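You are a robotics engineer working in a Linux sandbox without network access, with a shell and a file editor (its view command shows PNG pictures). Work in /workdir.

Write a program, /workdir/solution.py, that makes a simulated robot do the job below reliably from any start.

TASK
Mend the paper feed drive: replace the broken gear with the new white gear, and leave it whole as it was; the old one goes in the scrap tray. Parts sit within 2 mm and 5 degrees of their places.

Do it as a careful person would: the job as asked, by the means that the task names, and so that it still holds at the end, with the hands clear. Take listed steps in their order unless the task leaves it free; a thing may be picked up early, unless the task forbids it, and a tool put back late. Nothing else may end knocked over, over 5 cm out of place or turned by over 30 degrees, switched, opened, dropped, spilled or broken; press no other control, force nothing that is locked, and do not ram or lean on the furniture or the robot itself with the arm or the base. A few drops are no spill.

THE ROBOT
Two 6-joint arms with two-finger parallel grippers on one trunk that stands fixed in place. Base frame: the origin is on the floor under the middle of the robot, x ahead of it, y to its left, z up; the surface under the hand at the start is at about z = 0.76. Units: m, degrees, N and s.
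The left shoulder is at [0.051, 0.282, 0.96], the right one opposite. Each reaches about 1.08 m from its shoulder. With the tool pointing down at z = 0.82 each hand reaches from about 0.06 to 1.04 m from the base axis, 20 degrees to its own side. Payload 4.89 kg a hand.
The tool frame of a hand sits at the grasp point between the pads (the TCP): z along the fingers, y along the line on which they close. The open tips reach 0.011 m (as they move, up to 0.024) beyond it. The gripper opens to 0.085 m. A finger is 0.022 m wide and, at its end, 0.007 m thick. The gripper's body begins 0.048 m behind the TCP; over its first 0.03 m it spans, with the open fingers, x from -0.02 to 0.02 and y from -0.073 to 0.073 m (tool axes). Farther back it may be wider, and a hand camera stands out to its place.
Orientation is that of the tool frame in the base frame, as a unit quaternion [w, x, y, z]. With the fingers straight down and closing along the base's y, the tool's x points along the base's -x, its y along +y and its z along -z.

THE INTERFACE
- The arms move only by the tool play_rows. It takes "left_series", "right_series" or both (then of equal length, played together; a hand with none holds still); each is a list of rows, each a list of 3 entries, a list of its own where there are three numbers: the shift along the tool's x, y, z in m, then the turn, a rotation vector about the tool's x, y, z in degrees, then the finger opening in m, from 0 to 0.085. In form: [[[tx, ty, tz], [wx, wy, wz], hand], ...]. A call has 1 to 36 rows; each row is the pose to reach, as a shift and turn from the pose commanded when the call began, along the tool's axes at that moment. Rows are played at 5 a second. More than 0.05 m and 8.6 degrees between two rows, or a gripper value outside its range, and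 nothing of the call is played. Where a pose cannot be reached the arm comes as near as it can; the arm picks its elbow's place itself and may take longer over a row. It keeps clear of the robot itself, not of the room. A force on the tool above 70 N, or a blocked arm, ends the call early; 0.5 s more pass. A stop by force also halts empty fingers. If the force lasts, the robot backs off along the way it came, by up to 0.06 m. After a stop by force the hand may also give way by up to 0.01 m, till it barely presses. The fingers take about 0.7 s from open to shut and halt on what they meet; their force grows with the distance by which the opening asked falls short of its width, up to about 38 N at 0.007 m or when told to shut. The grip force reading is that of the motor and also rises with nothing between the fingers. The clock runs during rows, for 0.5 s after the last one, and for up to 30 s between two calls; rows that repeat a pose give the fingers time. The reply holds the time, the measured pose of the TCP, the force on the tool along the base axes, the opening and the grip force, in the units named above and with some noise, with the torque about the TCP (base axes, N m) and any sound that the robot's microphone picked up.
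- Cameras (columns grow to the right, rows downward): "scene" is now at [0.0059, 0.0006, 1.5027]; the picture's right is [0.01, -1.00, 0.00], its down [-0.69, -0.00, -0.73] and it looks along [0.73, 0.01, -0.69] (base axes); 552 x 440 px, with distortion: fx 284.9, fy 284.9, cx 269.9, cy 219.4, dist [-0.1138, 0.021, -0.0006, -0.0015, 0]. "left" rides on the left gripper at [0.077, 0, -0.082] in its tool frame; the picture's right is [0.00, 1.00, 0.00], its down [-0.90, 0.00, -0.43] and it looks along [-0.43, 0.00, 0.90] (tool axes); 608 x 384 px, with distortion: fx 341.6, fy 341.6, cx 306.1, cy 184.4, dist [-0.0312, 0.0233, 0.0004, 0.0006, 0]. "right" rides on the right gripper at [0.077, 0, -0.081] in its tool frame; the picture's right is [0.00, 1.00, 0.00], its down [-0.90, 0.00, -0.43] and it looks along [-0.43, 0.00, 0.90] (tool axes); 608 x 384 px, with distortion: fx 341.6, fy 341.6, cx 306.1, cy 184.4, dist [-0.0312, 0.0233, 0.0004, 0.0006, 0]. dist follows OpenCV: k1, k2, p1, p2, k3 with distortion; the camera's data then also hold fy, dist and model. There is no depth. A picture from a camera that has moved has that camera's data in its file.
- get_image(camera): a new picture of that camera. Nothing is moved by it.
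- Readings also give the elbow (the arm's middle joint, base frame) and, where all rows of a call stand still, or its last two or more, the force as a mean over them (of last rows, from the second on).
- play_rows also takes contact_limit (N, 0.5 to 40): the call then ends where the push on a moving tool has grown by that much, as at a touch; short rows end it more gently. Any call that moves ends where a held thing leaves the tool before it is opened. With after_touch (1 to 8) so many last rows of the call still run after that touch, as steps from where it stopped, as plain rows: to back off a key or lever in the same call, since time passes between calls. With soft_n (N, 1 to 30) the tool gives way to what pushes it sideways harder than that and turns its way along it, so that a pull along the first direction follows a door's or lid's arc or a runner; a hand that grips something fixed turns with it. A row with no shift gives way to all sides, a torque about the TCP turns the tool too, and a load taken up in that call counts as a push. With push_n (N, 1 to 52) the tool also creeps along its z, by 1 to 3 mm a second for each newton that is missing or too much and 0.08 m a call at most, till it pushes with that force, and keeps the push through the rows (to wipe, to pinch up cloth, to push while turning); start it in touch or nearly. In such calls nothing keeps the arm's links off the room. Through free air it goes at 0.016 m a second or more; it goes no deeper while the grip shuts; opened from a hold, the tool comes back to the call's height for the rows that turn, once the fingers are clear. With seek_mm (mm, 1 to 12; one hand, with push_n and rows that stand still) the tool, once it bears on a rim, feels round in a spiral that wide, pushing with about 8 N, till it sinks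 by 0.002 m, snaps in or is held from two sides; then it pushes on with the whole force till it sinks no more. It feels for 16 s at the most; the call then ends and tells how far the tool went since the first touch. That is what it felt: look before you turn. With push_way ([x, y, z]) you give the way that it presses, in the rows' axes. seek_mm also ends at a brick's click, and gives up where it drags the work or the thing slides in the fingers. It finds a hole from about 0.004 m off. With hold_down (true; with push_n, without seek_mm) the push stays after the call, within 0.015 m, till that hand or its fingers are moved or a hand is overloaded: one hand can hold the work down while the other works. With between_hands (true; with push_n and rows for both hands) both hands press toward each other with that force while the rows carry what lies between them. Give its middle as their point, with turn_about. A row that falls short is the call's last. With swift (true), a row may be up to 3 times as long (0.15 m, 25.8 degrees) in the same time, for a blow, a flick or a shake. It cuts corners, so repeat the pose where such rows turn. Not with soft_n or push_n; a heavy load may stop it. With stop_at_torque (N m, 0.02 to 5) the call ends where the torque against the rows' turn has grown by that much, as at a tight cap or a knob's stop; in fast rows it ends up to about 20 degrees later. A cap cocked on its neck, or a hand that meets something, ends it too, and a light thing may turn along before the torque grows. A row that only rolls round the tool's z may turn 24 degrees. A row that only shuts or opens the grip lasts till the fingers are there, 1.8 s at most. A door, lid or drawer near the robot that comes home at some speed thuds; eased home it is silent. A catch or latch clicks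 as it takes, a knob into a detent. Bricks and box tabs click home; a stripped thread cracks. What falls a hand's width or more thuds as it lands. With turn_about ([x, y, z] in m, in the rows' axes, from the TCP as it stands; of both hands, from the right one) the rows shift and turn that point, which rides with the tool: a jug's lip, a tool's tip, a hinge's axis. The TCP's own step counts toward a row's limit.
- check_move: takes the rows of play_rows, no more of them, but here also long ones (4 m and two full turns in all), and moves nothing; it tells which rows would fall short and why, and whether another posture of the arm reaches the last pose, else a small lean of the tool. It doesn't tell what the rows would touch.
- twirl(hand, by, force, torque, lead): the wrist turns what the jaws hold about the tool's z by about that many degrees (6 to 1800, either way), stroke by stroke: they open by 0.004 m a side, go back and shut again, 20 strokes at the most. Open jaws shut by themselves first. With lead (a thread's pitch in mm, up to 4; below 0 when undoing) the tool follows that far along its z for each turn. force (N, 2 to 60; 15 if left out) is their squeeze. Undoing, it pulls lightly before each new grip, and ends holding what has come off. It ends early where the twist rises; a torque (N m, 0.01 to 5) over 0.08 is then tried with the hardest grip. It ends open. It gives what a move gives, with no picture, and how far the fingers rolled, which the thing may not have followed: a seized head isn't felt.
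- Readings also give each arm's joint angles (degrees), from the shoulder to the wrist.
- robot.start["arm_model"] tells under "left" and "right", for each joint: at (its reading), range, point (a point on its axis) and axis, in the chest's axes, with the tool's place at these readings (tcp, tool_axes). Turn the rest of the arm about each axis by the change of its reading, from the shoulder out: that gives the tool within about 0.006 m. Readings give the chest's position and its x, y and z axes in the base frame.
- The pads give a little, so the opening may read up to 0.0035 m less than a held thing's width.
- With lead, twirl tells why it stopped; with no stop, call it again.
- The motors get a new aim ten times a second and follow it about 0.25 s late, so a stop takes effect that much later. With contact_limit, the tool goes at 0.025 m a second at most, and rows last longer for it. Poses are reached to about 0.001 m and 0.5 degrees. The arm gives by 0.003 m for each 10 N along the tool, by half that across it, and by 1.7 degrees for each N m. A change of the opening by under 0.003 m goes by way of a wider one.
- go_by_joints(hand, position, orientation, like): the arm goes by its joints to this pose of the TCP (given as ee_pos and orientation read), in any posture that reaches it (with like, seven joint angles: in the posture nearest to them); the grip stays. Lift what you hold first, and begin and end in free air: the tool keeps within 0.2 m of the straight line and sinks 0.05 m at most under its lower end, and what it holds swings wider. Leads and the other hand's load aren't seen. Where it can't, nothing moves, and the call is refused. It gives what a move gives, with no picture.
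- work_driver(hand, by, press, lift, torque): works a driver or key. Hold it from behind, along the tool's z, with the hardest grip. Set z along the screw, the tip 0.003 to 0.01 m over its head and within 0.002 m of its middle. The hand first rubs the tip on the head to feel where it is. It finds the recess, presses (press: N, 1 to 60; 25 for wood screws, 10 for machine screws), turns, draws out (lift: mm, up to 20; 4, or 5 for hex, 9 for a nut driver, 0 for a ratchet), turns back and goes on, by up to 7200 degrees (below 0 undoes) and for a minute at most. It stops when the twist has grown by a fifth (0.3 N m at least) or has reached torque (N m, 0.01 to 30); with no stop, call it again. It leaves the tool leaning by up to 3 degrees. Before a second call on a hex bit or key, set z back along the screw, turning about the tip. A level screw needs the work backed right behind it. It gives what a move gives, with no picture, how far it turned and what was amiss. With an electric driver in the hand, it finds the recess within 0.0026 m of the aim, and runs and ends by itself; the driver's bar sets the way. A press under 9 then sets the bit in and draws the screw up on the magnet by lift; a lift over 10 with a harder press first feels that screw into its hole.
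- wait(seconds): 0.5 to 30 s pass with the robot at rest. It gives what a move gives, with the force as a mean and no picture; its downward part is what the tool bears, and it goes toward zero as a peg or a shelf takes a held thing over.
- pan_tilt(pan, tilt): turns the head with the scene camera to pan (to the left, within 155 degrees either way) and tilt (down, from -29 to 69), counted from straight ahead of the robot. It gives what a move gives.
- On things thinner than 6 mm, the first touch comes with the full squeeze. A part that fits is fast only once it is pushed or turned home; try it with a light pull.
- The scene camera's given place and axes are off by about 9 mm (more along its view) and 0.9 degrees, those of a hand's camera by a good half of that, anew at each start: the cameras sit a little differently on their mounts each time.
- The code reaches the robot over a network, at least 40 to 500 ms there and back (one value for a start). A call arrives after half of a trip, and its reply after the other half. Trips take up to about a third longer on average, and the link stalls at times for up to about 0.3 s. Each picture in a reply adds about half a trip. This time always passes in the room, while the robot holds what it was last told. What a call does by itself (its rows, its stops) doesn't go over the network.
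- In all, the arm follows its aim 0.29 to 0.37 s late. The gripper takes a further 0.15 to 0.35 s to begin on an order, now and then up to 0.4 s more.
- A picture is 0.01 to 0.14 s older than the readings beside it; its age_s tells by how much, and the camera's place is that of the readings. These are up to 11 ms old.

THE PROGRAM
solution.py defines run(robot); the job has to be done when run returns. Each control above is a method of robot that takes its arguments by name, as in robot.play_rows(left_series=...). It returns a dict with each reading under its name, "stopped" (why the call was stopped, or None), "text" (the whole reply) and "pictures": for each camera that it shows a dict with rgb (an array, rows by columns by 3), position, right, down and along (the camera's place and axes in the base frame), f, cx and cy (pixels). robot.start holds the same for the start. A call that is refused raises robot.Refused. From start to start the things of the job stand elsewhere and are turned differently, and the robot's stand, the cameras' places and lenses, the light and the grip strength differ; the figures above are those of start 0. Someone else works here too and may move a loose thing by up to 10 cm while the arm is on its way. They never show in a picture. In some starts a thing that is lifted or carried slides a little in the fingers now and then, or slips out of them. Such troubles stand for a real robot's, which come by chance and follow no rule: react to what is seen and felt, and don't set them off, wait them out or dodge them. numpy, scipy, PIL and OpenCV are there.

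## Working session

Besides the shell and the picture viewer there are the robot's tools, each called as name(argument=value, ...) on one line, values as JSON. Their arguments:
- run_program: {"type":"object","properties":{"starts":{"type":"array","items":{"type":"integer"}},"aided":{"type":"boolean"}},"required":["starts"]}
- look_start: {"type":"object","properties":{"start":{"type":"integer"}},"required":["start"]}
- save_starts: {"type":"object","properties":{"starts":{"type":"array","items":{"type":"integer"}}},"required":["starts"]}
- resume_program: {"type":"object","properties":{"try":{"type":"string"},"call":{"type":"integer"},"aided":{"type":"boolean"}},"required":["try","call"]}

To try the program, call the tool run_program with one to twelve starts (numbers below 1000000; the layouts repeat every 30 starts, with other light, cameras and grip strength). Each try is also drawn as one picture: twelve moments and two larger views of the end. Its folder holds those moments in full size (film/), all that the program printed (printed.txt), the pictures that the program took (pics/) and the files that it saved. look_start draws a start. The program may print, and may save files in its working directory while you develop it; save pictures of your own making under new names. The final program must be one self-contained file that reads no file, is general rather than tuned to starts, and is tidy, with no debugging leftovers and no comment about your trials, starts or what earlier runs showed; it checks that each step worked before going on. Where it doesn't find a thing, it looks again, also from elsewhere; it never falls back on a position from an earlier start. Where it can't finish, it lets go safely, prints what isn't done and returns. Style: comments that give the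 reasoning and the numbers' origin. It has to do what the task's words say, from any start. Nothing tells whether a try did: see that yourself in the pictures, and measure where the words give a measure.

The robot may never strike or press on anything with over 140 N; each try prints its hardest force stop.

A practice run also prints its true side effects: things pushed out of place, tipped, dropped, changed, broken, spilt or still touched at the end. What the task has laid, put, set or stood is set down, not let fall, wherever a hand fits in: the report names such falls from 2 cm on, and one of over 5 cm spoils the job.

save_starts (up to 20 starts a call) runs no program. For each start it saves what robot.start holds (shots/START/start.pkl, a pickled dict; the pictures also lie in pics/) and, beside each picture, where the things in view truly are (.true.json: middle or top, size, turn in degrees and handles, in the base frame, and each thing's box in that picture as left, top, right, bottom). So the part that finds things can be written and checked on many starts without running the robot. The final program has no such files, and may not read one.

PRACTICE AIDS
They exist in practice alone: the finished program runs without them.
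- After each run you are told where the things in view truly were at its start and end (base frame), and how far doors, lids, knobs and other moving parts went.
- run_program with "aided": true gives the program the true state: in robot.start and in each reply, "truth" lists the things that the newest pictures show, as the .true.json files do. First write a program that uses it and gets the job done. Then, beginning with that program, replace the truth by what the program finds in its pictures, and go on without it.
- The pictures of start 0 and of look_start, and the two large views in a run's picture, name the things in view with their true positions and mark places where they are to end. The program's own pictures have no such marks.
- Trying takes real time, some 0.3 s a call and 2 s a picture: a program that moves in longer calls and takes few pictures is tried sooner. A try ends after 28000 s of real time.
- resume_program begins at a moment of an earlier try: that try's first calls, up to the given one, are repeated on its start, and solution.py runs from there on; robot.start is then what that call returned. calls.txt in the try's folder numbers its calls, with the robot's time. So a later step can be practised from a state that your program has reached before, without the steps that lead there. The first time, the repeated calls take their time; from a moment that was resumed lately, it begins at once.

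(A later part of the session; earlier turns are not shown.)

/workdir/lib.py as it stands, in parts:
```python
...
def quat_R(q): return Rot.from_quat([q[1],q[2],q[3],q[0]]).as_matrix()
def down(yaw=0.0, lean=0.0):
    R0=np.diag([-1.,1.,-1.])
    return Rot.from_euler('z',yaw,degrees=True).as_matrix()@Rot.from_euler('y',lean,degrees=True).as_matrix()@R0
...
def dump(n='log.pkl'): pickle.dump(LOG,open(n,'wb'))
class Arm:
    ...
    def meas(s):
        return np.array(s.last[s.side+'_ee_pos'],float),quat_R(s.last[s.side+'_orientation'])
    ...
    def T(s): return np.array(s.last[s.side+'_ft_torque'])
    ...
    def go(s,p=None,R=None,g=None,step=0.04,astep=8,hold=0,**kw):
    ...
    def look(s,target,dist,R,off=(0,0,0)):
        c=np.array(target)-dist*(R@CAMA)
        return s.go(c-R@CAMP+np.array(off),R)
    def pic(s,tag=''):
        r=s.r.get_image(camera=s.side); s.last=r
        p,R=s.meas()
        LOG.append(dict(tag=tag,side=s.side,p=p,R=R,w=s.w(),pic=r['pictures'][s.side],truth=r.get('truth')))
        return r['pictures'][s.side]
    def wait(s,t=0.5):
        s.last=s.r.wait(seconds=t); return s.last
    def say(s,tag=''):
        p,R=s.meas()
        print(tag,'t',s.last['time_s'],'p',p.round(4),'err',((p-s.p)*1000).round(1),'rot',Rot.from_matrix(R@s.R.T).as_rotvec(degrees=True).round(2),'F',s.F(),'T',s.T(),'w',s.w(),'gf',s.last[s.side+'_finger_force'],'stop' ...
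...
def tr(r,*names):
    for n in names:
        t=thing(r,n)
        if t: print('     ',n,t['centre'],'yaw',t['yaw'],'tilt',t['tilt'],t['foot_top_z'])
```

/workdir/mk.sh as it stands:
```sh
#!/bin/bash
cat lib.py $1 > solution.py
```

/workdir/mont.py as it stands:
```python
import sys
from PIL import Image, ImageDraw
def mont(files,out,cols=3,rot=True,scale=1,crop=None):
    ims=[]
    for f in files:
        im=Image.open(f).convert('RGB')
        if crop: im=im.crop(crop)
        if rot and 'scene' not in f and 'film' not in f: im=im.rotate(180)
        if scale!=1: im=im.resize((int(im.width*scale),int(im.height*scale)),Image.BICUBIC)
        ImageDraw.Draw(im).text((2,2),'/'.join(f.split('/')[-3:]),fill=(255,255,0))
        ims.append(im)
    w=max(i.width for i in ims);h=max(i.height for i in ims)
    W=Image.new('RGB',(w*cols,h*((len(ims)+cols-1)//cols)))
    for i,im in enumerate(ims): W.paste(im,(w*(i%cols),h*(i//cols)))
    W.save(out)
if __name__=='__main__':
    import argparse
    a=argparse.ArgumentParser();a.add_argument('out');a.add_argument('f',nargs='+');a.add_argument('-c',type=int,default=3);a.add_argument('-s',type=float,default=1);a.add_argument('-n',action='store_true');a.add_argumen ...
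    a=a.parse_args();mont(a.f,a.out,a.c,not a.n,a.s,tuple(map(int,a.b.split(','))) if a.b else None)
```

```bash
cd /workdir; python3 - <<'E'
import pickle,numpy as np
from lib import *
np.set_printoptions(suppress=True,linewidth=200)
for s in range(20):
    d=pickle.load(open(f'shots/{s}/start.pkl','rb'))
    o=[]
    for a in ('left','right'):
        P=d['pictures'][a];p=np.array(d[a+'_ee_pos']);R=quat_R(d[a+'_orientation'])
        o+=[(R.T@(P['position']-p)*1000).round(1),(R.T@P['right']).round(4),(R.T@P['along']).round(4)]
    print(s,*o,P['f'],P['cx'],P['cy'],P['rgb'].shape)
E
sed -i 's/r=s.r.get_image(camera=s.side); s.last=r/r=s.r.get_image(camera=s.side); s.last=dict(s.last,truth=r.get("truth"))/' lib.py
./mk.sh e2.py
```

```text
0 [ 76.5  -0.5 -81.5] [0.0003 1.     0.002 ] [-0.4287 -0.0017  0.9035] [ 77.5   0.1 -82.3] [-0.0002  1.      0.0018] [-0.4289 -0.0017  0.9034] 341.6 306.1 184.4 (384, 608, 3)
1 [ 77.6   0.1 -81.4] [-0.0003  1.      0.0002] [-0.4289 -0.0003  0.9034] [ 76.9   0.7 -82.7] [-0.0001  1.     -0.0008] [-0.4293  0.0007  0.9031] 341.6 306.1 184.4 (384, 608, 3)
2 [ 76.9  -0.6 -81.5] [-0.001   1.      0.0019] [-0.4305 -0.0022  0.9026] [ 77.3   0.  -82.1] [-0.0014  1.      0.0016] [-0.4305 -0.0021  0.9026] 341.6 306.1 184.4 (384, 608, 3)
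3 [ 77.6   0.  -81.8] [-0.0018  1.      0.0006] [-0.4291 -0.0013  0.9033] [ 76.6   0.4 -82.4] [-0.0019  1.      0.0005] [-0.429  -0.0013  0.9034] 341.6 306.1 184.4 (384, 608, 3)
4 [ 77.6   0.  -81.9] [0.     1.     0.0001] [-0.4304 -0.0001  0.9027] [ 76.6   0.7 -82.2] [-0.0004  1.      0.0009] [-0.4313 -0.001   0.9022] 341.6 306.1 184.4 (384, 608, 3)
5 [ 76.9  -0.6 -81.4] [-0.0006  1.     -0.0002] [-0.4318  0.      0.902 ] [ 77.1  -0.1 -82.2] [-0.0001  1.     -0.0013] [-0.4315  0.0011  0.9021] 341.6 306.1 184.4 (384, 608, 3)
6 [ 76.5  -0.4 -81.8] [-0.0022  1.      0.0006] [-0.4287 -0.0014  0.9035] [ 77.6  -0.2 -82.2] [-0.0024  1.      0.0002] [-0.4291 -0.0012  0.9033] 341.6 306.1 184.4 (384, 608, 3)
7 [ 76.6  -0.2 -81.4] [-0.0007  1.     -0.0001] [-0.4305 -0.0002  0.9026] [ 77.1  -0.3 -82.2] [-0.0009  1.      0.0001] [-0.4305 -0.0006  0.9026] 341.6 306.1 184.4 (384, 608, 3)
8 [ 77.2  -0.5 -81.5] [-0.0002  1.      0.0001] [-0.4304 -0.0002  0.9027] [ 77.3   0.6 -81.9] [0. 1. 0.] [-0.4306  0.      0.9025] 341.6 306.1 184.4 (384, 608, 3)
9 [ 76.2   0.  -81.5] [-0.0019  1.      0.0003] [-0.4326 -0.0011  0.9016] [ 77.2  -0.2 -82.2] [-0.0018  1.      0.0004] [-0.4327 -0.0011  0.9016] 341.6 306.1 184.4 (384, 608, 3)
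10 [ 77.2   0.4 -81.5] [0.0006 1.     0.0006] [-0.4301 -0.0003  0.9028] [ 76.4   0.5 -82.3] [0.0007 1.     0.0005] [-0.43   -0.0002  0.9029] 341.6 306.1 184.4 (384, 608, 3)
11 [ 77.1  -0.6 -81.8] [ 0.0008  1.     -0.0011] [-0.4294  0.0014  0.9031] [ 77.2   0.4 -82.2] [ 0.0009  1.     -0.0015] [-0.4295  0.0017  0.903 ] 341.6 306.1 184.4 (384, 608, 3)
12 [ 76.5   0.4 -81.6] [-0.0012  1.      0.0003] [-0.4314 -0.0008  0.9022] [ 76.8  -0.7 -82.2] [-0.0015  1.      0.0006] [-0.4312 -0.0012  0.9022] 341.6 306.1 184.4 (384, 608, 3)
13 [ 77.6  -0.6 -81.8] [ 0.0005  1.     -0.0004] [-0.4306  0.0005  0.9026] [ 77.2   0.7 -82.3] [ 0.0001  1.     -0.0008] [-0.4307  0.0007  0.9025] 341.6 306.1 184.4 (384, 608, 3)
14 [ 77.5   0.5 -81.6] [0.0006 1.     0.0008] [-0.431  -0.0005  0.9024] [ 76.5   0.  -82.4] [0.0003 1.     0.0001] [-0.4306  0.      0.9026] 341.6 306.1 184.4 (384, 608, 3)
15 [ 76.7   0.7 -81.6] [0.001  1.     0.0005] [-0.4304  0.      0.9026] [ 76.8  -0.3 -82.4] [0.0012 1.     0.0006] [-0.4306  0.      0.9025] 341.6 306.1 184.4 (384, 608, 3)
16 [ 77.1  -0.4 -81.4] [-0.001   1.      0.0013] [-0.4297 -0.0017  0.9029] [ 77.3   0.6 -82. ] [-0.0005  1.      0.0015] [-0.4297 -0.0016  0.9029] 341.6 306.1 184.4 (384, 608, 3)
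17 [ 77.5   0.8 -81.7] [0.0003 1.     0.    ] [-0.431   0.0001  0.9023] [ 76.2   0.4 -82.2] [-0.0001  1.      0.0002] [-0.431  -0.0002  0.9024] 341.6 306.1 184.4 (384, 608, 3)
18 [ 76.4   0.  -81.7] [-0.0023  1.      0.0009] [-0.4299 -0.0017  0.9028] [ 77.4  -0.5 -82.3] [-0.0022  1.      0.0014] [-0.4298 -0.0022  0.903 ] 341.6 306.1 184.4 (384, 608, 3)
19 [ 77.2   0.5 -81.5] [-0.0017  1.      0.0014] [-0.4297 -0.002   0.903 ] [ 76.4   0.4 -82.3] [-0.0017  1.      0.0015] [-0.4297 -0.0022  0.903 ] 341.6 306.1 184.4 (384, 608, 3)
```

run_program(starts=[0], aided=true)

```text
start 0: the program ran to its end; ended at 74 s after 52 calls; force stops 0; side effects: none; picture: runs/005_start0/film.png
truly, at the start (base frame, m): black gear middle [0.79, 0.043, 0.81], turned -90.0 degrees; white gear middle [0.672, 0.172, 0.777], turned -71.0 degrees; blue gear middle [0.79, -0.012, 0.816], turned -90.0 degrees; clear gear cover middle [0.79, 0.02, 0.82], turned -90.0 degrees; broken gear middle [0.79, 0.016, 0.814], turned -90.0 degrees; scrap tray top [0.721, -0.245, 0.764], turned -92.0 degrees; scrap tray middle [0.721, -0.245, 0.772], turned -92.0 degrees; gear peg board middle [0.695, 0.22, 0.768], turned -71.0 degrees
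truly, at the end (base frame, m): black gear middle [0.79, 0.043, 0.81], turned -90.0 degrees; white gear middle [0.672, 0.172, 0.777], turned -71.0 degrees; blue gear middle [0.79, -0.012, 0.816], turned -90.0 degrees; clear gear cover middle [0.671, 0.0, 0.778], turned -90.0 degrees; broken gear middle [0.79, 0.016, 0.814], turned -90.0 degrees; scrap tray top [0.721, -0.245, 0.764], turned -92.0 degrees; gear peg board middle [0.695, 0.22, 0.768], turned -71.0 degrees; leaflet middle [0.98, 0.199, 0.893], turned -98.0 degrees; scrap tray middle [0.721, -0.245, 0.772], turned -92.0 degrees; printer module middle [0.908, -0.319, 0.779], turned 88.0 degrees; small module board middle [0.927, -0.319, 0.786], turned 88.0 degrees; printer module middle [0.976, -0.32, 0.779], turned 89.0 degrees; small module board middle [0.995, -0.321, 0.786], turned 89.0 degrees; green module tray middle [1.18, -0.07, 0.769], turned -90.0 degrees; tested printer module middle [1.192, -0.07, 0.78], turned -92.0 degrees; printer module middle [1.043, -0.319, 0.779], turned 90.0 degrees
5 stop None []
      clear gear cover [0.79, 0.02, 0.878] yaw -90.0 tilt 0 [0.86, 0.896]
      blue gear [0.79, -0.012, 0.816] yaw -90.0 tilt 0 [0.803, 0.83]
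low t 26.0 p [6.697e-01 6.000e-04 7.991e-01] err [-0.3  0.6 -0.9] rot [-0.    0.16  0.08] F [ 0.4  0.2 -1. ] T [-0.02 -0.01  0.01] w 0.0543 gf 38.2 stop None []
touch t 27.8 p [6.700e-01 3.000e-04 7.979e-01] err [0. 0. 0.] rot [0. 0. 0.] F [ 0.1  0.3 -0.5] T [-0.04  0.03  0.03] w 0.0543 gf 37.6 stop stopped in row 3 (left hand): the force on the tool changed by as much as was asked; the commanded pose now lies on the row's line, as far along as the tool got ["stopped in row 3 (left hand): the force on the tool changed by as much as was asked; the commanded pose now lies on the row's line, as far along as the tool got"]
touch t 29.1 p [6.70e-01 4.00e-04 7.98e-01] err [0.  0.1 0.1] rot [0. 0. 0.] F [ 0.3  0.5 -0.4] T [-0.02  0.    0.  ] w 0.0543 gf 37.5 stop None []
open t 31.1 p [6.709e-01 4.000e-04 7.982e-01] err [0.9 0.1 0.3] rot [-0.    0.    0.08] F [0.1 0.1 0.1] T [-0.02 -0.02 -0.03] w 0.0806 gf 0.0 stop None []
      clear gear cover [0.671, 0.0, 0.778] yaw -90.0 tilt 0 [0.76, 0.795]
drive t 40.9 p [0.7965 0.0193 0.8921] err [-0.1 -0.1  0.3] rot [0. 0. 0.] F [-0.5  0.  -0.3] T [-0.03 -0.01 -0.02] w 0.0852 gf 0.0 stop None []
drive t 44.1 p [0.7996 0.0205 0.8727] err [1.2 0.5 0.1] rot [0.23 0.11 0.23] F [ 1.  -0.8  0.2] T [ 0.    0.01 -0.03] w 0.0852 gf 0.1 stop None []
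drive t 47.5 p [0.7657 0.0197 0.8762] err [ 2.2 -0.3 -0.4] rot [-0.05  0.04  0.22] F [ 0.  -0.2  0. ] T [-0.01 -0.01 -0.01] w 0.0852 gf 0.1 stop None []
drive t 51.5 p [0.7973 0.0144 0.8727] err [1.4 0.3 0.1] rot [0.19 0.17 0.33] F [ 0.1 -0.6  0.4] T [0.01 0.   0.02] w 0.0852 gf 0.1 stop None []
drive t 55.3 p [0.7919 0.0115 0.8724] err [ 1.9 -0.1 -0.2] rot [0.24 0.08 0.16] F [ 0.1 -0.1  0. ] T [-0.03  0.   -0.01] w 0.0852 gf 0.0 stop None []
drive t 58.5 p [ 0.7919 -0.0083  0.8756] err [ 1.9  0.1 -0.3] rot [0.2  0.1  0.35] F [ 0.6 -0.1  0.9] T [-0.03 -0.01  0.01] w 0.0852 gf 0.0 stop None []
drive t 62.5 p [0.7865 0.0145 0.8729] err [2.4 0.4 0.3] rot [ 0.24 -0.27  0.28] F [-0.5  0.4  0.2] T [-0.02 -0.01 -0.01] w 0.0852 gf 0.0 stop None []
drive t 69.6 p [0.7983 0.0264 0.8731] err [2.4 0.5 0.5] rot [0.47 0.07 0.13] F [-0.4  0.4  0.1] T [-0.01  0.01 -0.01] w 0.0852 gf 0.0 stop None []
drive t 73.4 p [0.7924 0.0287 0.8732] err [2.4 0.3 0.6] rot [ 0.4  -0.08 -0.08] F [ 0.3  0.5 -0.7] T [ 0.01  0.   -0.01] w 0.0852 gf 0.0 stop None []
```

```bash
cd /workdir; head -16 runs/005_start0/printed.txt; python3 - <<'E'
import pickle,numpy as np
from lib import *
np.set_printoptions(suppress=True,linewidth=200)
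for e in pickle.load(open('runs/005_start0/log.pkl','rb')):
    P=e['pic'];p=e['p'];R=e['R']
    print(e['tag'],p,(R.T@(P['position']-p)*1000).round(1),(R.T@P['right']).round(4),(R.T@P['along']).round(4),P['age_s'])
E
python3 mont.py pics/m1.png $(ls runs/005_start0/pics/*left.png | tail -n +2 | head -9); python3 mont.py pics/m2.png $(ls runs/005_start0/pics/*left.png | tail -n 9)
```

```text
a t 3.3 p [0.76   0.0994 0.98  ] err [ 0.  -0.6  0. ] rot [-0.16  0.16  0.16] F [ 0.3 -0.6  0.6] T [0.04 0.   0.03] w 0.0851 gf 0.1 stop None []
a t 4.6 p [0.7599 0.0997 0.98  ] err [-0.1 -0.3  0. ] rot [-0.    0.16  0.16] F [ 0.   0.1 -0.1] T [ 0.01  0.   -0.01] w 0.0851 gf 0.1 stop None []
a t 5.8 p [0.7599 0.0997 0.9799] err [-0.1 -0.3 -0.1] rot [-0.    0.16  0.16] F [ 0.4 -0.1  0.8] T [-0.03 -0.01  0.  ] w 0.0851 gf 0.1 stop None []
over t 7.9 p [0.7899 0.0175 0.8791] err [-0.1 -2.5 -0.9] rot [-0.    0.16  0.16] F [-0.3  0.2 -0.3] T [0.   0.01 0.  ] w 0.0851 gf 0.1 stop None []
down t 10.4 p [0.7895 0.0203 0.8326] err [-0.5  0.3 -0.4] rot [-0.    0.16  0.16] F [0.5 0.  0.2] T [-0.01  0.04 -0.02] w 0.0752 gf 0.1 stop None []
grip t 12.9 p [0.7897 0.0203 0.8331] err [-0.3  0.3  0.1] rot [0.   0.   0.08] F [ 3.4 -0.7  0.3] T [-0.03 -0.02  0.02] w 0.0543 gf 37.8 stop None ['heard: pop']
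lift t 14.8 p [0.7899 0.02   0.8333] err [-0.1  0.  -2.7] rot [-0.    0.16  0.16] F [ 2.4  2.7 -4.7] T [-0.05 -0.08  0.02] w 0.0543 gf 37.6 stop None ['heard: snap']
lift t 16.5 p [0.7895 0.0202 0.8405] err [-0.5  0.2 -0.5] rot [-0.    0.16  0.16] F [ 0.  -1.  -0.3] T [0.01 0.01 0.03] w 0.0543 gf 37.7 stop None ['heard: pop']
lift t 18.3 p [0.7896 0.0198 0.8503] err [-0.4 -0.2 -0.7] rot [-0.    0.16  0.08] F [ 0.1  0.7 -0.5] T [ 0.02 -0.01  0.  ] w 0.0543 gf 37.3 stop None []
lift t 21.4 p [0.79   0.0199 0.8911] err [ 0.  -0.1  0.1] rot [-0.    0.16  0.08] F [ 0.1 -0.2 -0.1] T [-0.02 -0.03 -0.04] w 0.0543 gf 37.5 stop None []
      clear gear cover [0.79, 0.02, 0.878] yaw -90.0 tilt 0 [0.86, 0.896]
      blue gear [0.79, -0.012, 0.816] yaw -90.0 tilt 0 [0.803, 0.83]
low t 26.0 p [6.697e-01 6.000e-04 7.991e-01] err [-0.3  0.6 -0.9] rot [-0.    0.16  0.08] F [ 0.4  0.2 -1. ] T [-0.02 -0.01  0.01] w 0.0543 gf 38.2 stop None []
touch t 27.8 p [6.700e-01 3.000e-04 7.979e-01] err [0. 0. 0.] rot [0. 0. 0.] F [ 0.1  0.3 -0.5] T [-0.04  0.03  0.03] w 0.0543 gf 37.6 stop stopped in row 3 (left hand): the force on the tool changed by as much as was asked; the commanded pose now lies on the row's line, as far along as the tool got ["stopped in row 3 (left hand): the force on the tool changed by as much as was asked; the commanded pose now lies on the row's line, as far along as the tool got"]
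touch t 29.1 p [6.70e-01 4.00e-04 7.98e-01] err [0.  0.1 0.1] rot [0. 0. 0.] F [ 0.3  0.5 -0.4] T [-0.02  0.    0.  ] w 0.0543 gf 37.5 stop None []
open t 31.1 p [6.709e-01 4.000e-04 7.982e-01] err [0.9 0.1 0.3] rot [-0.    0.    0.08] F [0.1 0.1 0.1] T [-0.02 -0.02 -0.03] w 0.0806 gf 0.0 stop None []
cover [0.7899 0.0175 0.8791] [ 76.5   0.4 -81.5] [-0.0003  1.      0.0026] [-0.4323 -0.0025  0.9017] 0.03
cover [0.7895 0.0203 0.8326] [ 76.4   0.3 -81.5] [0.0001 1.     0.0027] [-0.4324 -0.0024  0.9017] 0.031
cover held [0.7897 0.0203 0.8331] [ 76.5  -0.2 -81.5] [0.0018 1.     0.0013] [-0.4326 -0.0003  0.9016] 0.022
cover held [0.79   0.0199 0.8911] [ 76.7   0.2 -81.4] [0.0015 1.     0.0013] [-0.4324 -0.0006  0.9017] 0.037
cover held [0.6697 0.0006 0.7991] [ 76.3   0.3 -81.4] [0.0013 1.     0.0013] [-0.4324 -0.0006  0.9016] 0.051
cover table [0.6709 0.0004 0.7982] [ 76.2   0.5 -81.6] [0.0004 1.     0.0023] [-0.4314 -0.0019  0.9021] 0.034
cover table [0.6706 0.0004 0.8693] [ 76.3   0.2 -81.7] [0.0004 1.     0.0025] [-0.4315 -0.0021  0.9021] 0.05
cover table [0.7004 0.0208 0.9206] [ 76.7  -0.6 -81.6] [-0.0001  1.      0.0005] [-0.4285 -0.0005  0.9035] 0.026
open [0.7965 0.0193 0.8921] [ 76.7  -0.6 -81.7] [-0.0008  1.      0.0009] [-0.4278 -0.0011  0.9039] 0.035
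open [0.7996 0.0205 0.8727] [ 76.8  -0.3 -81.4] [0.0001 1.     0.0023] [-0.4294 -0.002   0.9031] 0.046
open [0.7657 0.0197 0.8762] [ 76.5  -0.6 -81.6] [-0.      1.      0.0007] [-0.4302 -0.0006  0.9027] 0.031
open [0.7973 0.0144 0.8727] [ 76.3  -0.1 -81.6] [-0.0009  1.      0.0025] [-0.4308 -0.0026  0.9024] 0.039
open [0.7919 0.0115 0.8724] [ 76.    0.2 -81.6] [0.0009 1.     0.0019] [-0.4318 -0.0012  0.902 ] 0.023
open [ 0.7919 -0.0083  0.8756] [ 76.2   0.2 -81.7] [-0.001   1.      0.0019] [-0.4314 -0.0021  0.9022] 0.04
open [0.7865 0.0145 0.8729] [ 76.5   0.8 -81.7] [0.0014 1.     0.0012] [-0.4322 -0.0003  0.9018] 0.028
open [0.7983 0.0264 0.8731] [ 77.2  -0.4 -81.7] [-0.0004  1.      0.0016] [-0.428  -0.0015  0.9037] 0.02
open [0.7924 0.0287 0.8732] [ 77.   -0.2 -81.4] [ 0.0005  1.     -0.0013] [-0.4283  0.0015  0.9036] 0.03
```

View /workdir/pics/m1.png

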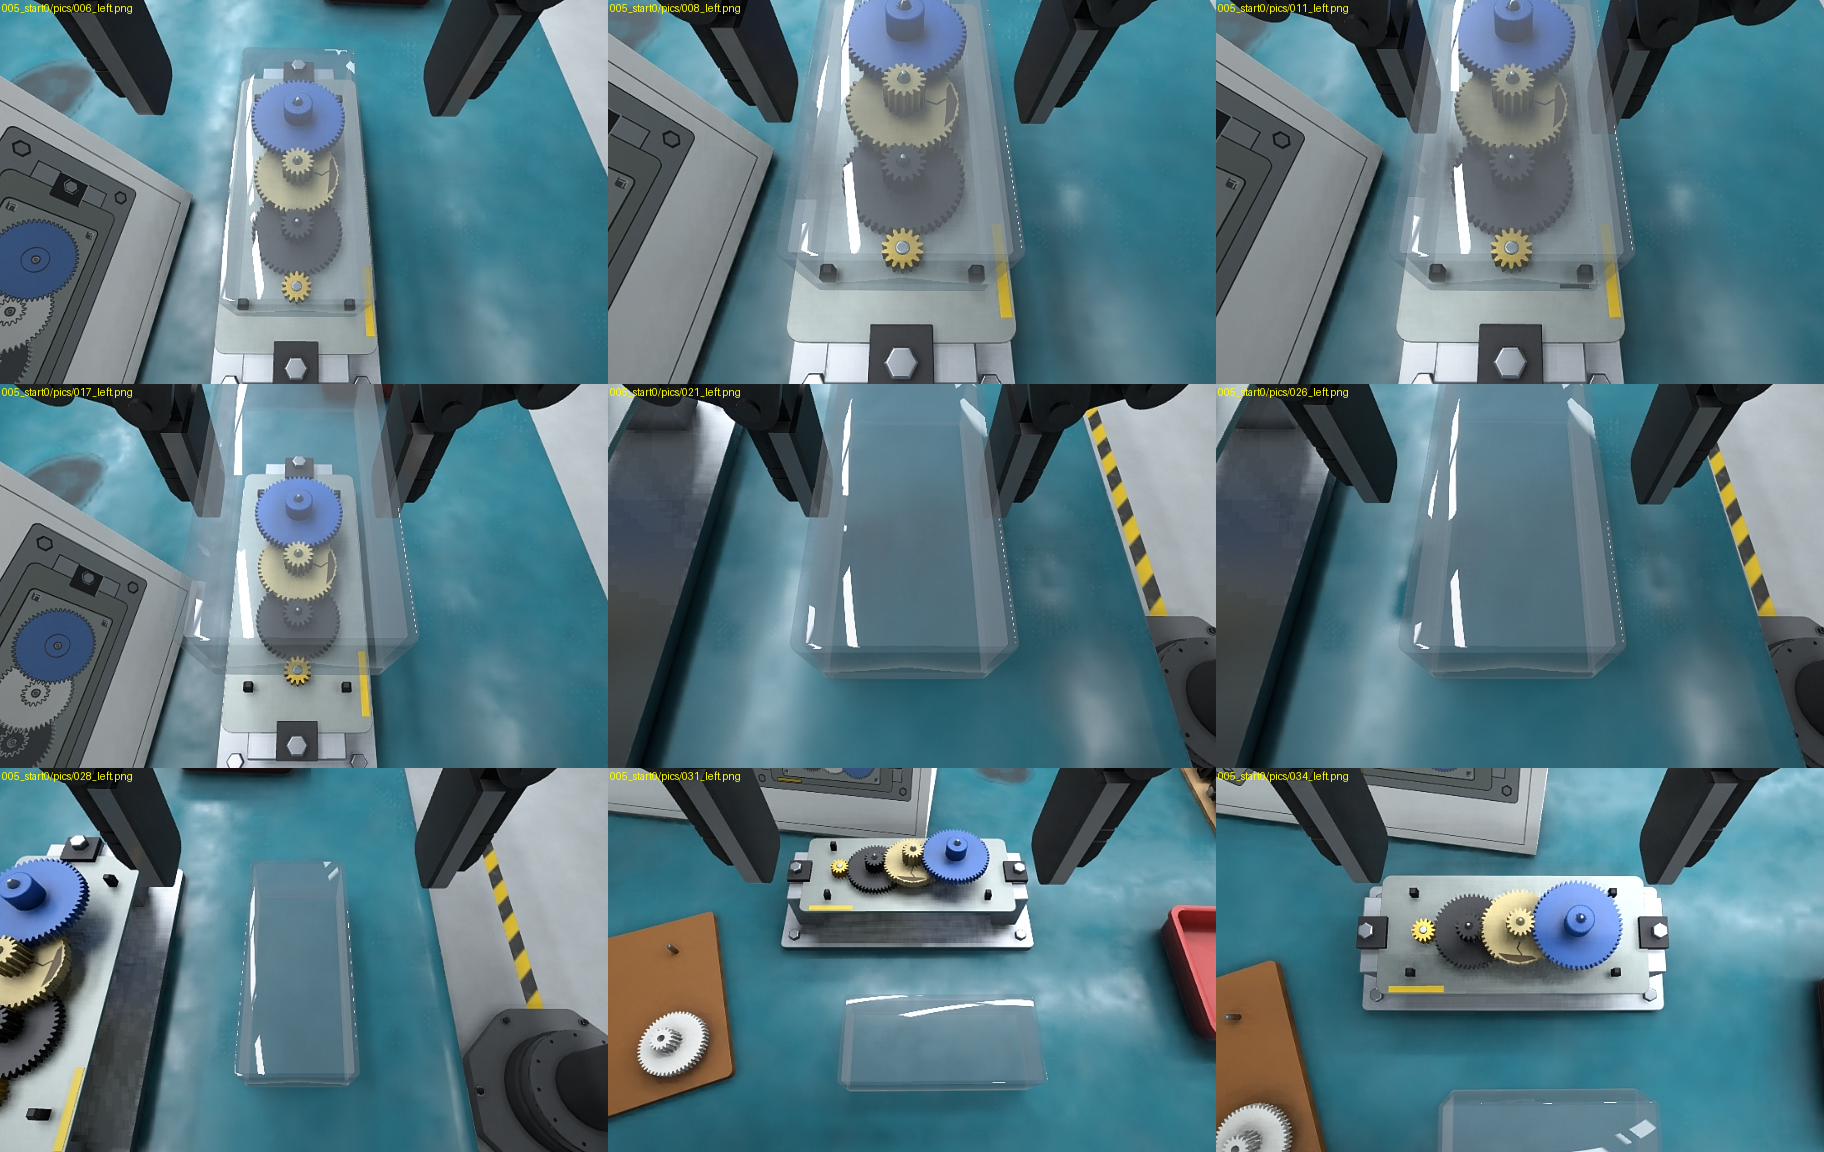

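View /workdir/pics/m2.png

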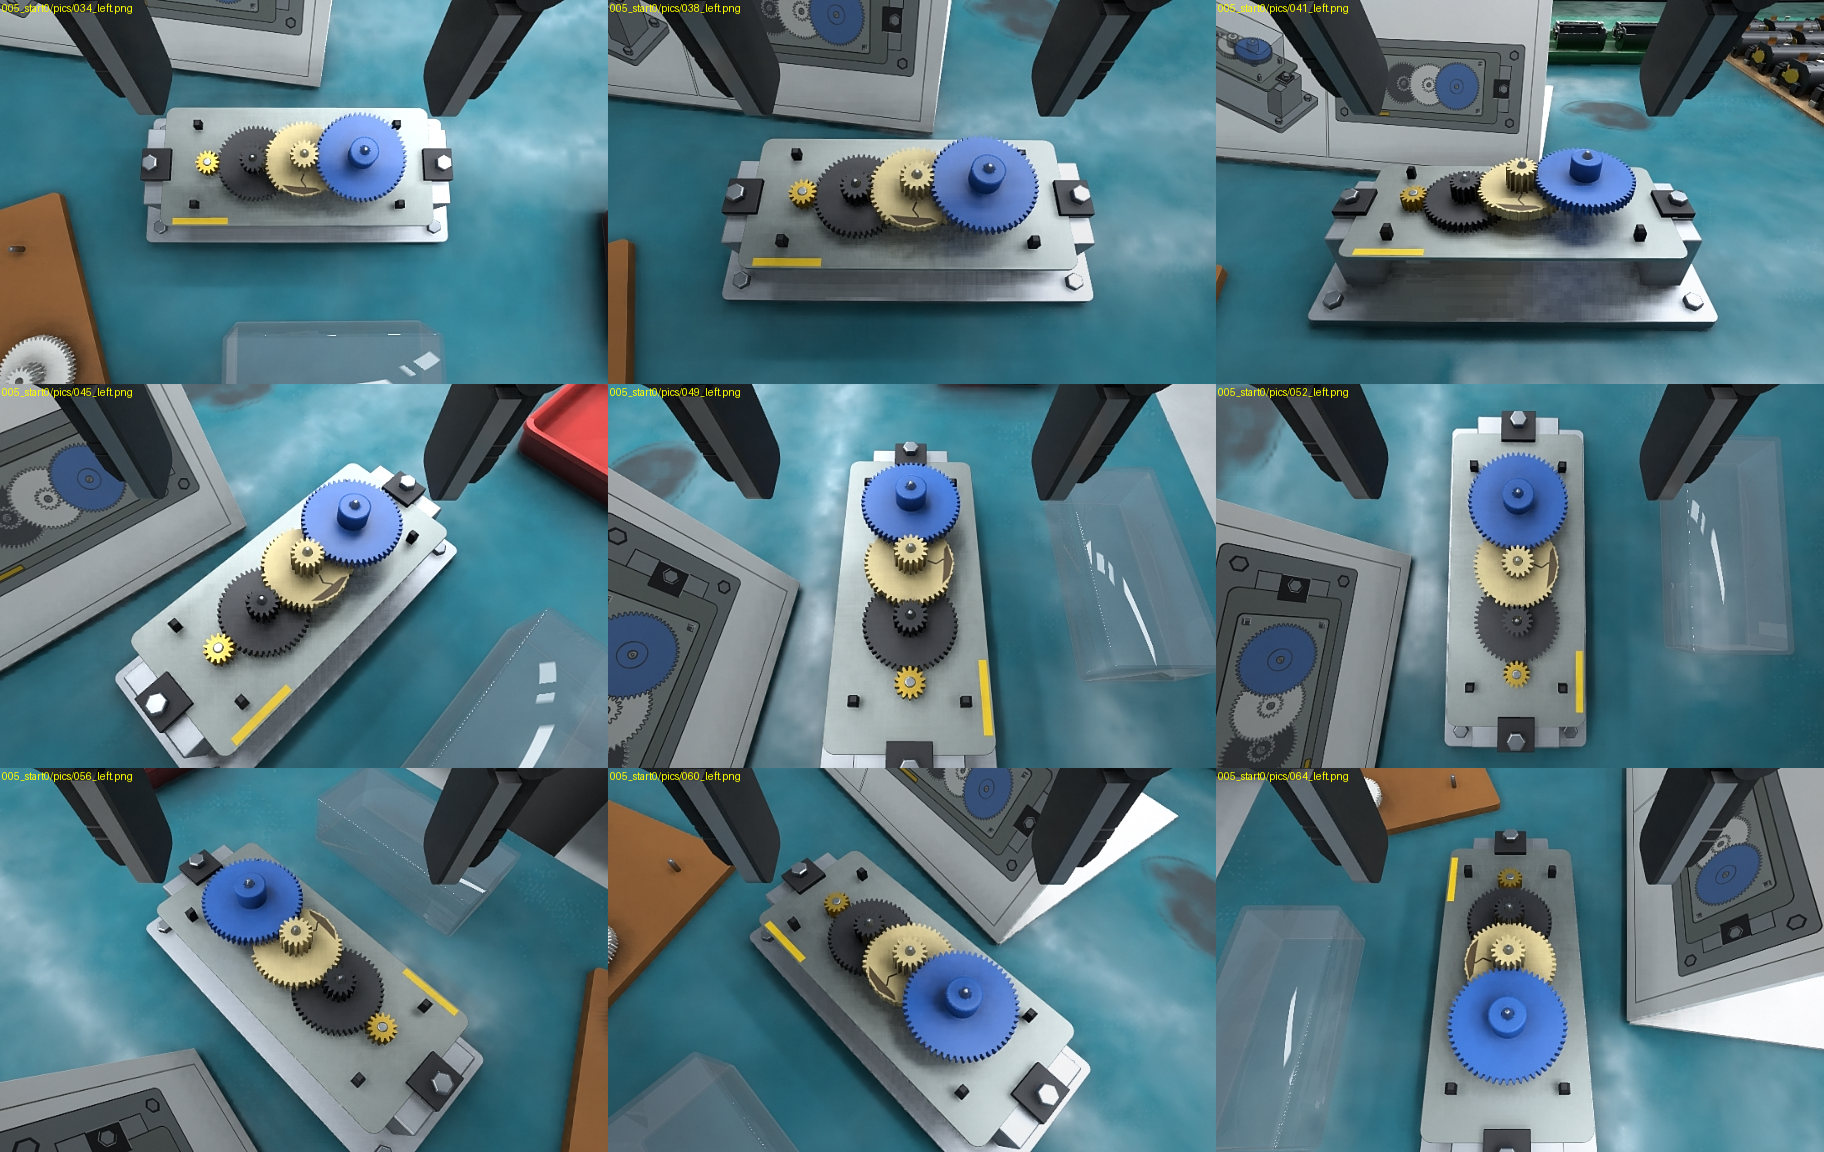

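```bash
cd /workdir; cat > vis.py <<'E'
import numpy as np, cv2, pickle
from scipy.spatial.transform import Rotation as Rot
from scipy.optimize import least_squares
np.set_printoptions(suppress=True,linewidth=200)
def ortho_R(M):
    U,_,V=np.linalg.svd(M); return U@V
class Cam:
    def __init__(s,P,m=np.zeros(6)):
        s.P=P; s.rgb=np.asarray(P['rgb'])
        s.R0=ortho_R(np.column_stack([P['right'],P['down'],P['along']])); s.c0=np.array(P['position'],float)
        s.f=P['f'];s.fy=P.get('fy',P['f']);s.cx=P['cx'];s.cy=P['cy'];s.d=np.array(P['dist'],float)
        s.K=np.array([[s.f,0,s.cx],[0,s.fy,s.cy],[0,0,1]])
        s.set(m)
    def set(s,m):
        s.c=s.c0+s.R0@m[:3]; s.R=s.R0@Rot.from_rotvec(m[3:6]).as_matrix(); return s
    def proj(s,X):
        q=(np.asarray(X)-s.c)@s.R; x=q[...,0]/q[...,2];y=q[...,1]/q[...,2]
        r=x*x+y*y;k1,k2,p1,p2,k3=s.d;g=1+r*(k1+r*(k2+r*k3))
        return np.stack([s.f*(x*g+2*p1*x*y+p2*(r+2*x*x))+s.cx,s.fy*(y*g+p1*(r+2*y*y)+2*p2*x*y)+s.cy],-1)
    def ray(s,uv):
        n=cv2.undistortPoints(np.asarray(uv,float).reshape(-1,1,2),s.K,s.d).reshape(-1,2)
        return np.column_stack([n,np.ones(len(n))])@s.R.T
    def hit(s,uv,z):
        d=s.ray(uv); return s.c+d*((z-s.c[2])/d[:,2])[:,None]
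    def ortho(s,c,z,hx,hy,res):
        # up = +x, left = +y
        xs=c[0]+hx-np.arange(0,2*hx,res); ys=c[1]+hy-np.arange(0,2*hy,res)
        X=np.stack(np.broadcast_arrays(xs[:,None],ys[None,:],z),-1)
        uv=s.proj(X).astype(np.float32)
        return cv2.remap(s.rgb,uv[...,0],uv[...,1],cv2.INTER_CUBIC)
E
cat > ba.py <<'E'
from vis import *
L=[e for e in pickle.load(open('runs/005_start0/log.pkl','rb')) if e['tag']=='open']
C=[Cam(e['pic']) for e in L]
sift=cv2.SIFT_create(contrastThreshold=0.02,enable_precise_upscale=True)
F=[]
for c in C:
    g=cv2.cvtColor(c.rgb,cv2.COLOR_RGB2GRAY); k,d=sift.detectAndCompute(g,None); F.append((np.array([p.pt for p in k]),d,np.array([p.size for p in k])))
M=[]
bf=cv2.BFMatcher()
def gap(ci,cj,a,b):
    da=ci.ray(a);db=cj.ray(b);n=np.cross(da,db);n/=np.linalg.norm(n,axis=1)[:,None]
    return n@(cj.c-ci.c)
for i in range(len(C)):
  for j in range(i):
    m=[a for a,b in bf.knnMatch(F[i][1],F[j][1],k=2) if a.distance<0.7*b.distance and F[i][2][a.queryIdx]<8]
    a=F[i][0][[x.queryIdx for x in m]];b=F[j][0][[x.trainIdx for x in m]]
    if len(a)==0: continue
    ok=(np.abs(gap(C[i],C[j],a,b))<0.008)&(np.linalg.norm(a-b,axis=1)>3)&(np.linalg.norm(C[i].hit(a,0.8)-C[j].hit(b,0.8),axis=1)<0.04)
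    if ok.sum()>2: M.append((i,j,a[ok],b[ok]))
print([(i,j,len(a)) for i,j,a,b in M])
def res(m):
    for c in C:c.set(m)
    return np.concatenate([gap(C[i],C[j],a,b) for i,j,a,b in M])*1000
m=np.zeros(6)
for s in (2,0.5,0.2):
    r=least_squares(res,m,loss='cauchy',f_scale=s,x_scale=0.001);m=r.x
    print(m[:3]*1000,np.degrees(m[3:]),np.median(np.abs(r.fun)))
print(np.sqrt(np.diag(np.linalg.inv(r.jac.T@r.jac)))*0.15*1000)
np.save('m0.npy',m)
E
python3 ba.py
```

```text
[(1, 0, 24), (2, 0, 3), (2, 1, 18), (3, 0, 19), (3, 1, 27), (3, 2, 9), (4, 0, 12), (4, 1, 10), (4, 3, 11), (5, 0, 11), (5, 1, 17), (5, 2, 7), (5, 3, 19), (5, 4, 25), (6, 0, 5), (6, 1, 7), (6, 3, 3), (6, 4, 10), (6, 5, 5), (7, 0, 12), (7, 1, 30), (7, 2, 5), (7, 3, 17), (7, 4, 11), (7, 5, 13), (8, 0, 10), (8, 1, 13), (8, 3, 5), (8, 4, 8), (8, 5, 11), (8, 6, 4), (8, 7, 19)]
[-1.03250631 -4.90839636  6.67749923] [-0.17315878 -0.16152448 -0.37133229] 0.26091910183604494
[-1.22072723 -5.06077963  1.81188158] [-0.04383929 -0.09580824 -0.54657872] 0.17826514375127536
[-1.19240309 -5.01923387  1.37418797] [-0.01925891 -0.10584556 -0.54155528] 0.17540143501673217
[0.10666949 0.11303052 0.42124908 0.48947419 0.59219336 1.02229543]
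```

```bash
cd /workdir; cat > o1.py <<'E'
from vis import *
L=[e for e in pickle.load(open('runs/005_start0/log.pkl','rb')) if e['tag']=='open']
m=np.load('m0.npy')
C=[Cam(e['pic'],m) for e in L]
c=np.array([0.79,0.02]);res=0.000125
out=[]
for ims in ([1],range(9)):
    im=np.median([C[i].ortho(c,0.802,0.05,0.11,res) for i in ims],0).astype(np.uint8).copy()
    for k in range(-10,11):
        u=int((0.11-k*0.01)/res); cv2.line(im,(u,0),(u,20),(255,0,0),1); cv2.putText(im,str(k*10),(u-10,35),0,0.45,(255,255,0))
    for k in range(-4,5):
        v=int((0.05-k*0.01)/res); cv2.line(im,(0,v),(20,v),(255,0,0),1); cv2.putText(im,str(k*10),(22,v+4),0,0.45,(255,255,0))
    out.append(im)
cv2.imwrite('pics/m1.png',np.vstack(out)[...,::-1])
E
python3 o1.py
```

```text
(no output)
```

View /workdir/pics/m1.png

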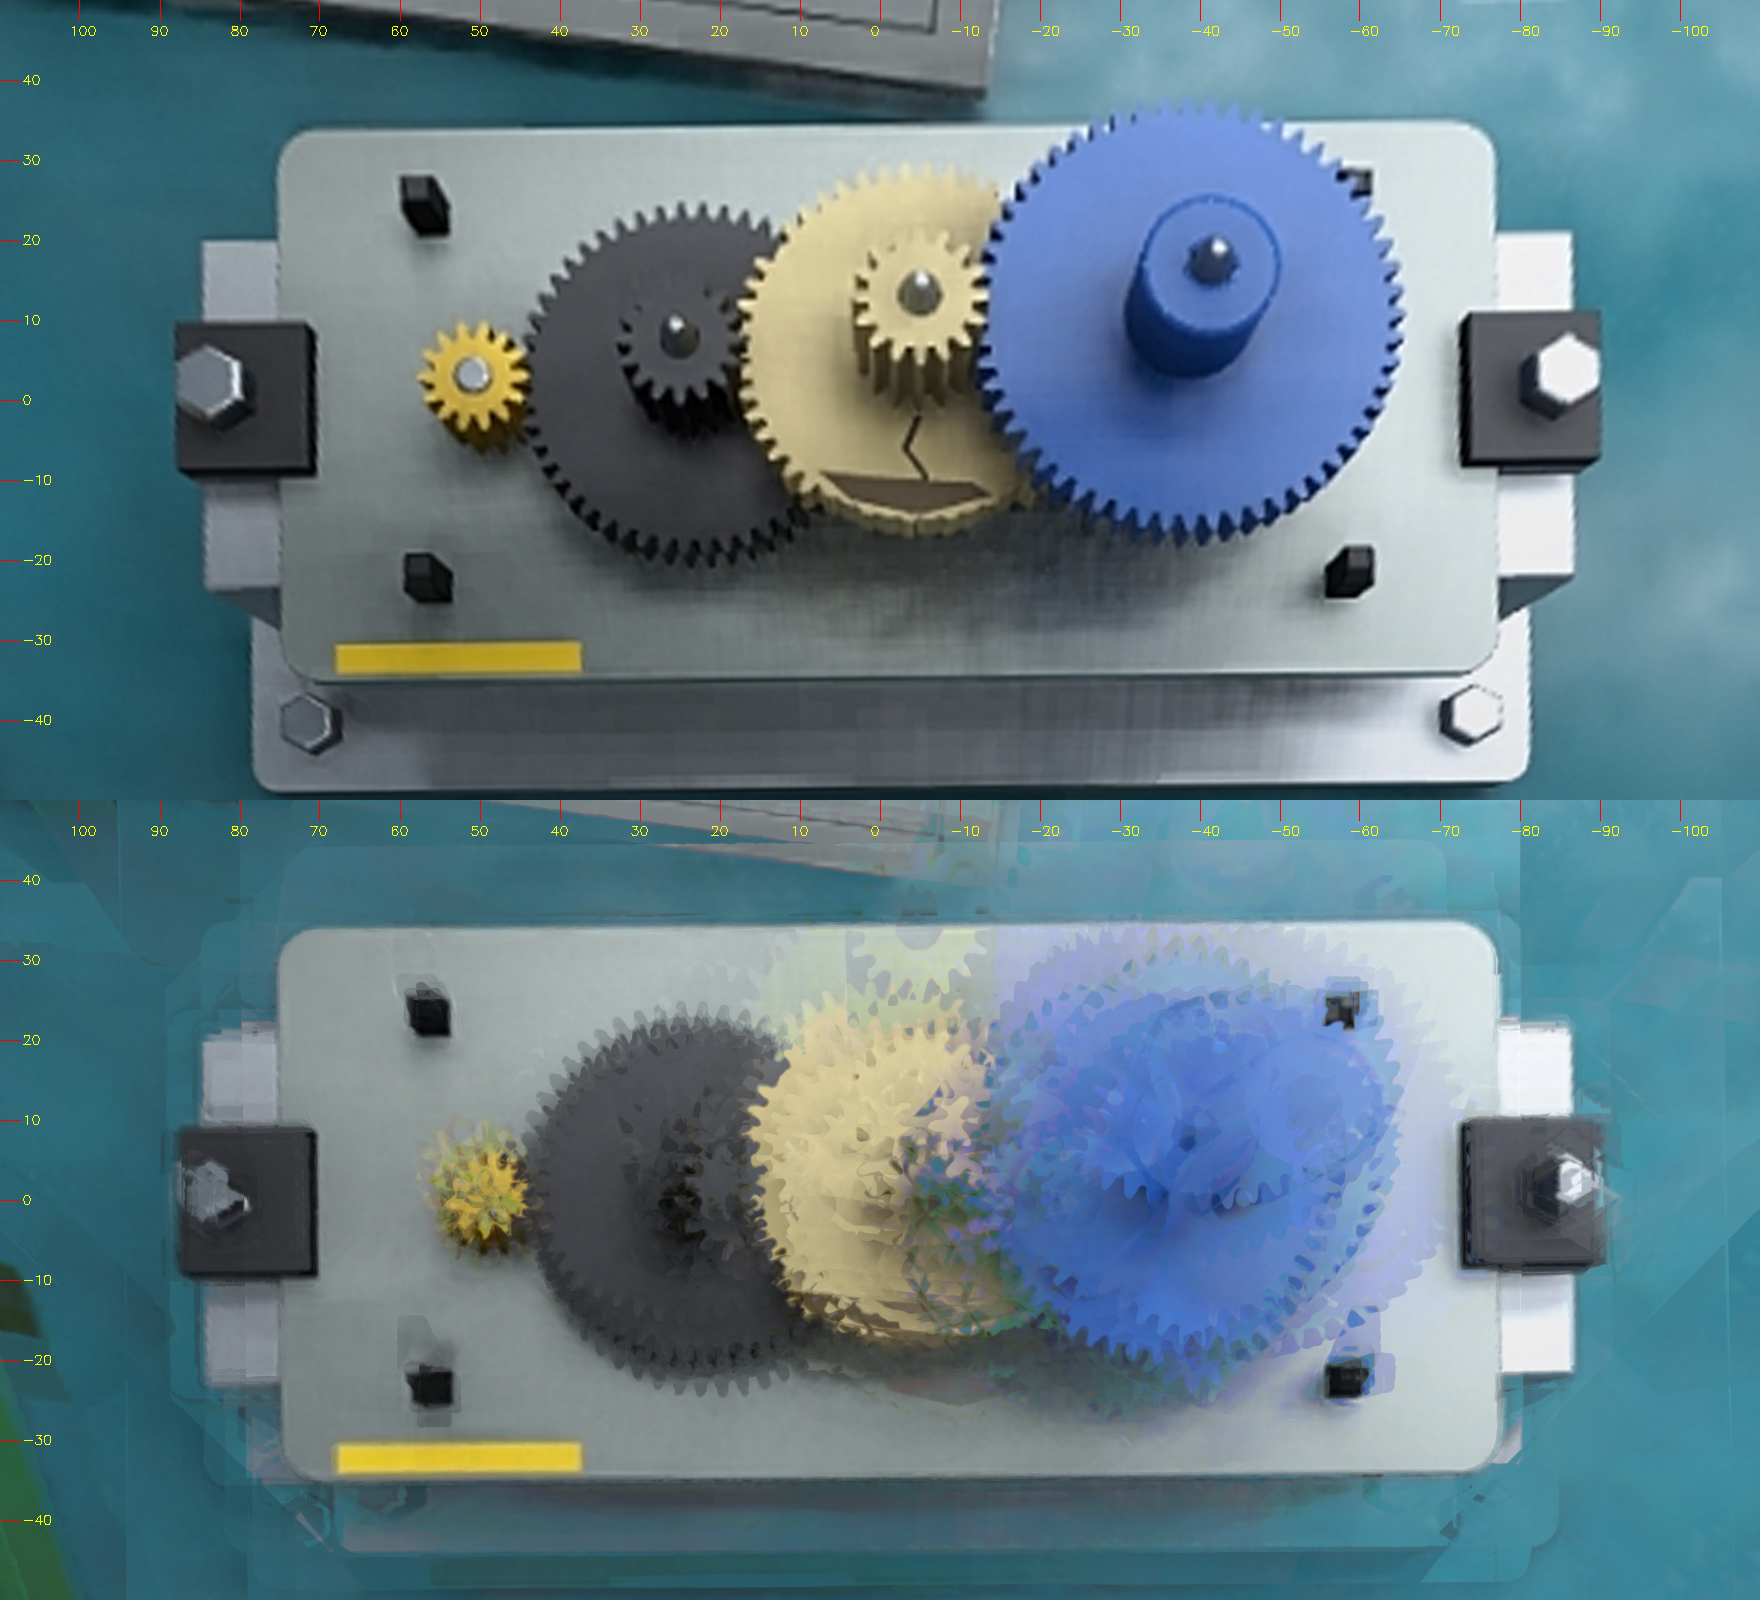

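```bash
cd /workdir; cat >> lib.py <<'E'
def exact(A,p,R=None,g=None,step=0.03):
    R=A.R if R is None else R
    A.go(p,R,g,step=step,hold=2)
    for k in range(3):
        pm,Rm=A.meas()
        if np.linalg.norm(pm-p)<0.00025 and np.linalg.norm(Rot.from_matrix(Rm@R.T).as_rotvec(degrees=True))<0.25: break
        A.p,A.R=pm,Rm
        A.go(p,R,hold=2)
E
cat > e3.py <<'E'
def run(robot):
  try:
    L=Arm(robot,'left'); D=down(-90)
    G=('blue gear','broken gear','black gear','white gear')
    L.go([0.79,-0.0125,0.89],D,g=0.056)
    exact(L,np.array([0.79,-0.0125,0.86]),D); L.say('over'); L.pic('over blue')
    exact(L,np.array([0.79,-0.0125,0.828]),D,step=0.01); L.say('down')
    L.go(g=0.0,hold=2); L.say('grip'); L.pic('blue held'); tr(L.last,*G)
    for dz in (0.003,0.005,0.012,0.025):
        L.go(L.p+[0,0,dz],step=0.004,hold=2); L.say('lift')
    L.pic('blue held'); tr(L.last,*G)
    a=np.radians(-71+135); peg=np.array([0.695,0.22])+0.0537*np.array([np.cos(a),np.sin(a)])
    L.go([*peg,L.p[2]],step=0.03); exact(L,np.array([*peg,0.81]),D); L.pic('blue held'); tr(L.last,*G)
    L.go([*peg,0.785],step=0.002,contact_limit=4,hold=0); L.say('touch'); L.pic('blue held'); tr(L.last,*G)
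    L.go(g=0.056,hold=2); L.say('open')
    L.go([*peg,0.83],step=0.01); L.pic('blue peg'); tr(L.last,*G)
    L.go([*peg,0.87]); L.go([0.79,0.0162,0.87])
    exact(L,np.array([0.79,0.0162,0.86]),D,g=0.052); L.pic('over broken')
    exact(L,np.array([0.79,0.0162,0.827]),D,step=0.01); L.say('down')
    L.go(g=0.0,hold=2); L.say('grip'); L.pic('broken held'); tr(L.last,*G)
    for dz in (0.003,0.005,0.012,0.025):
        L.go(L.p+[0,0,dz],step=0.004,hold=2); L.say('lift')
    L.pic('broken held'); tr(L.last,*G)
    L.go([0.721,-0.2,L.p[2]],step=0.03); L.go([0.721,-0.23,0.81],step=0.02,hold=2); L.say('tray'); L.pic('broken held'); tr(L.last,*G)
    L.go([0.721,-0.23,0.783],step=0.002,contact_limit=4); L.say('touch')
    L.go(g=0.052,hold=2); L.go(L.p+[0,0,0.06],step=0.02); L.pic('tray'); tr(L.last,*G)
    L.go(L.p+[0,0,0.04],g=0.085)
    c=np.array([0.79,0.01,0.81])
    for d,yaw,lean in ((0.15,-90,0),(0.16,-45,0),(0.16,0,-25),(0.16,0,0),(0.16,45,0)):
        L.look(c,d,down(yaw,lean)); L.wait(); L.pic('bare')
    L.go([0.672,0.172,0.87],D,g=0.052)
    exact(L,np.array([0.672,0.172,0.825]),D); L.pic('over white')
    exact(L,np.array([0.672,0.172,0.79]),D,step=0.01); L.say('down')
    L.go(g=0.0,hold=2); L.say('grip'); L.pic('white held'); tr(L.last,*G)
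    L.go(L.p+[0,0,0.02],step=0.004); L.go([0.672,0.172,0.865],step=0.02)
    exact(L,np.array([0.79,0.0162,0.865]),D); L.pic('white held'); tr(L.last,*G)
    exact(L,np.array([0.79,0.0162,0.856]),D); L.say('ready')
  finally: dump()
E
./mk.sh e3.py
```

```text
(no output)
```

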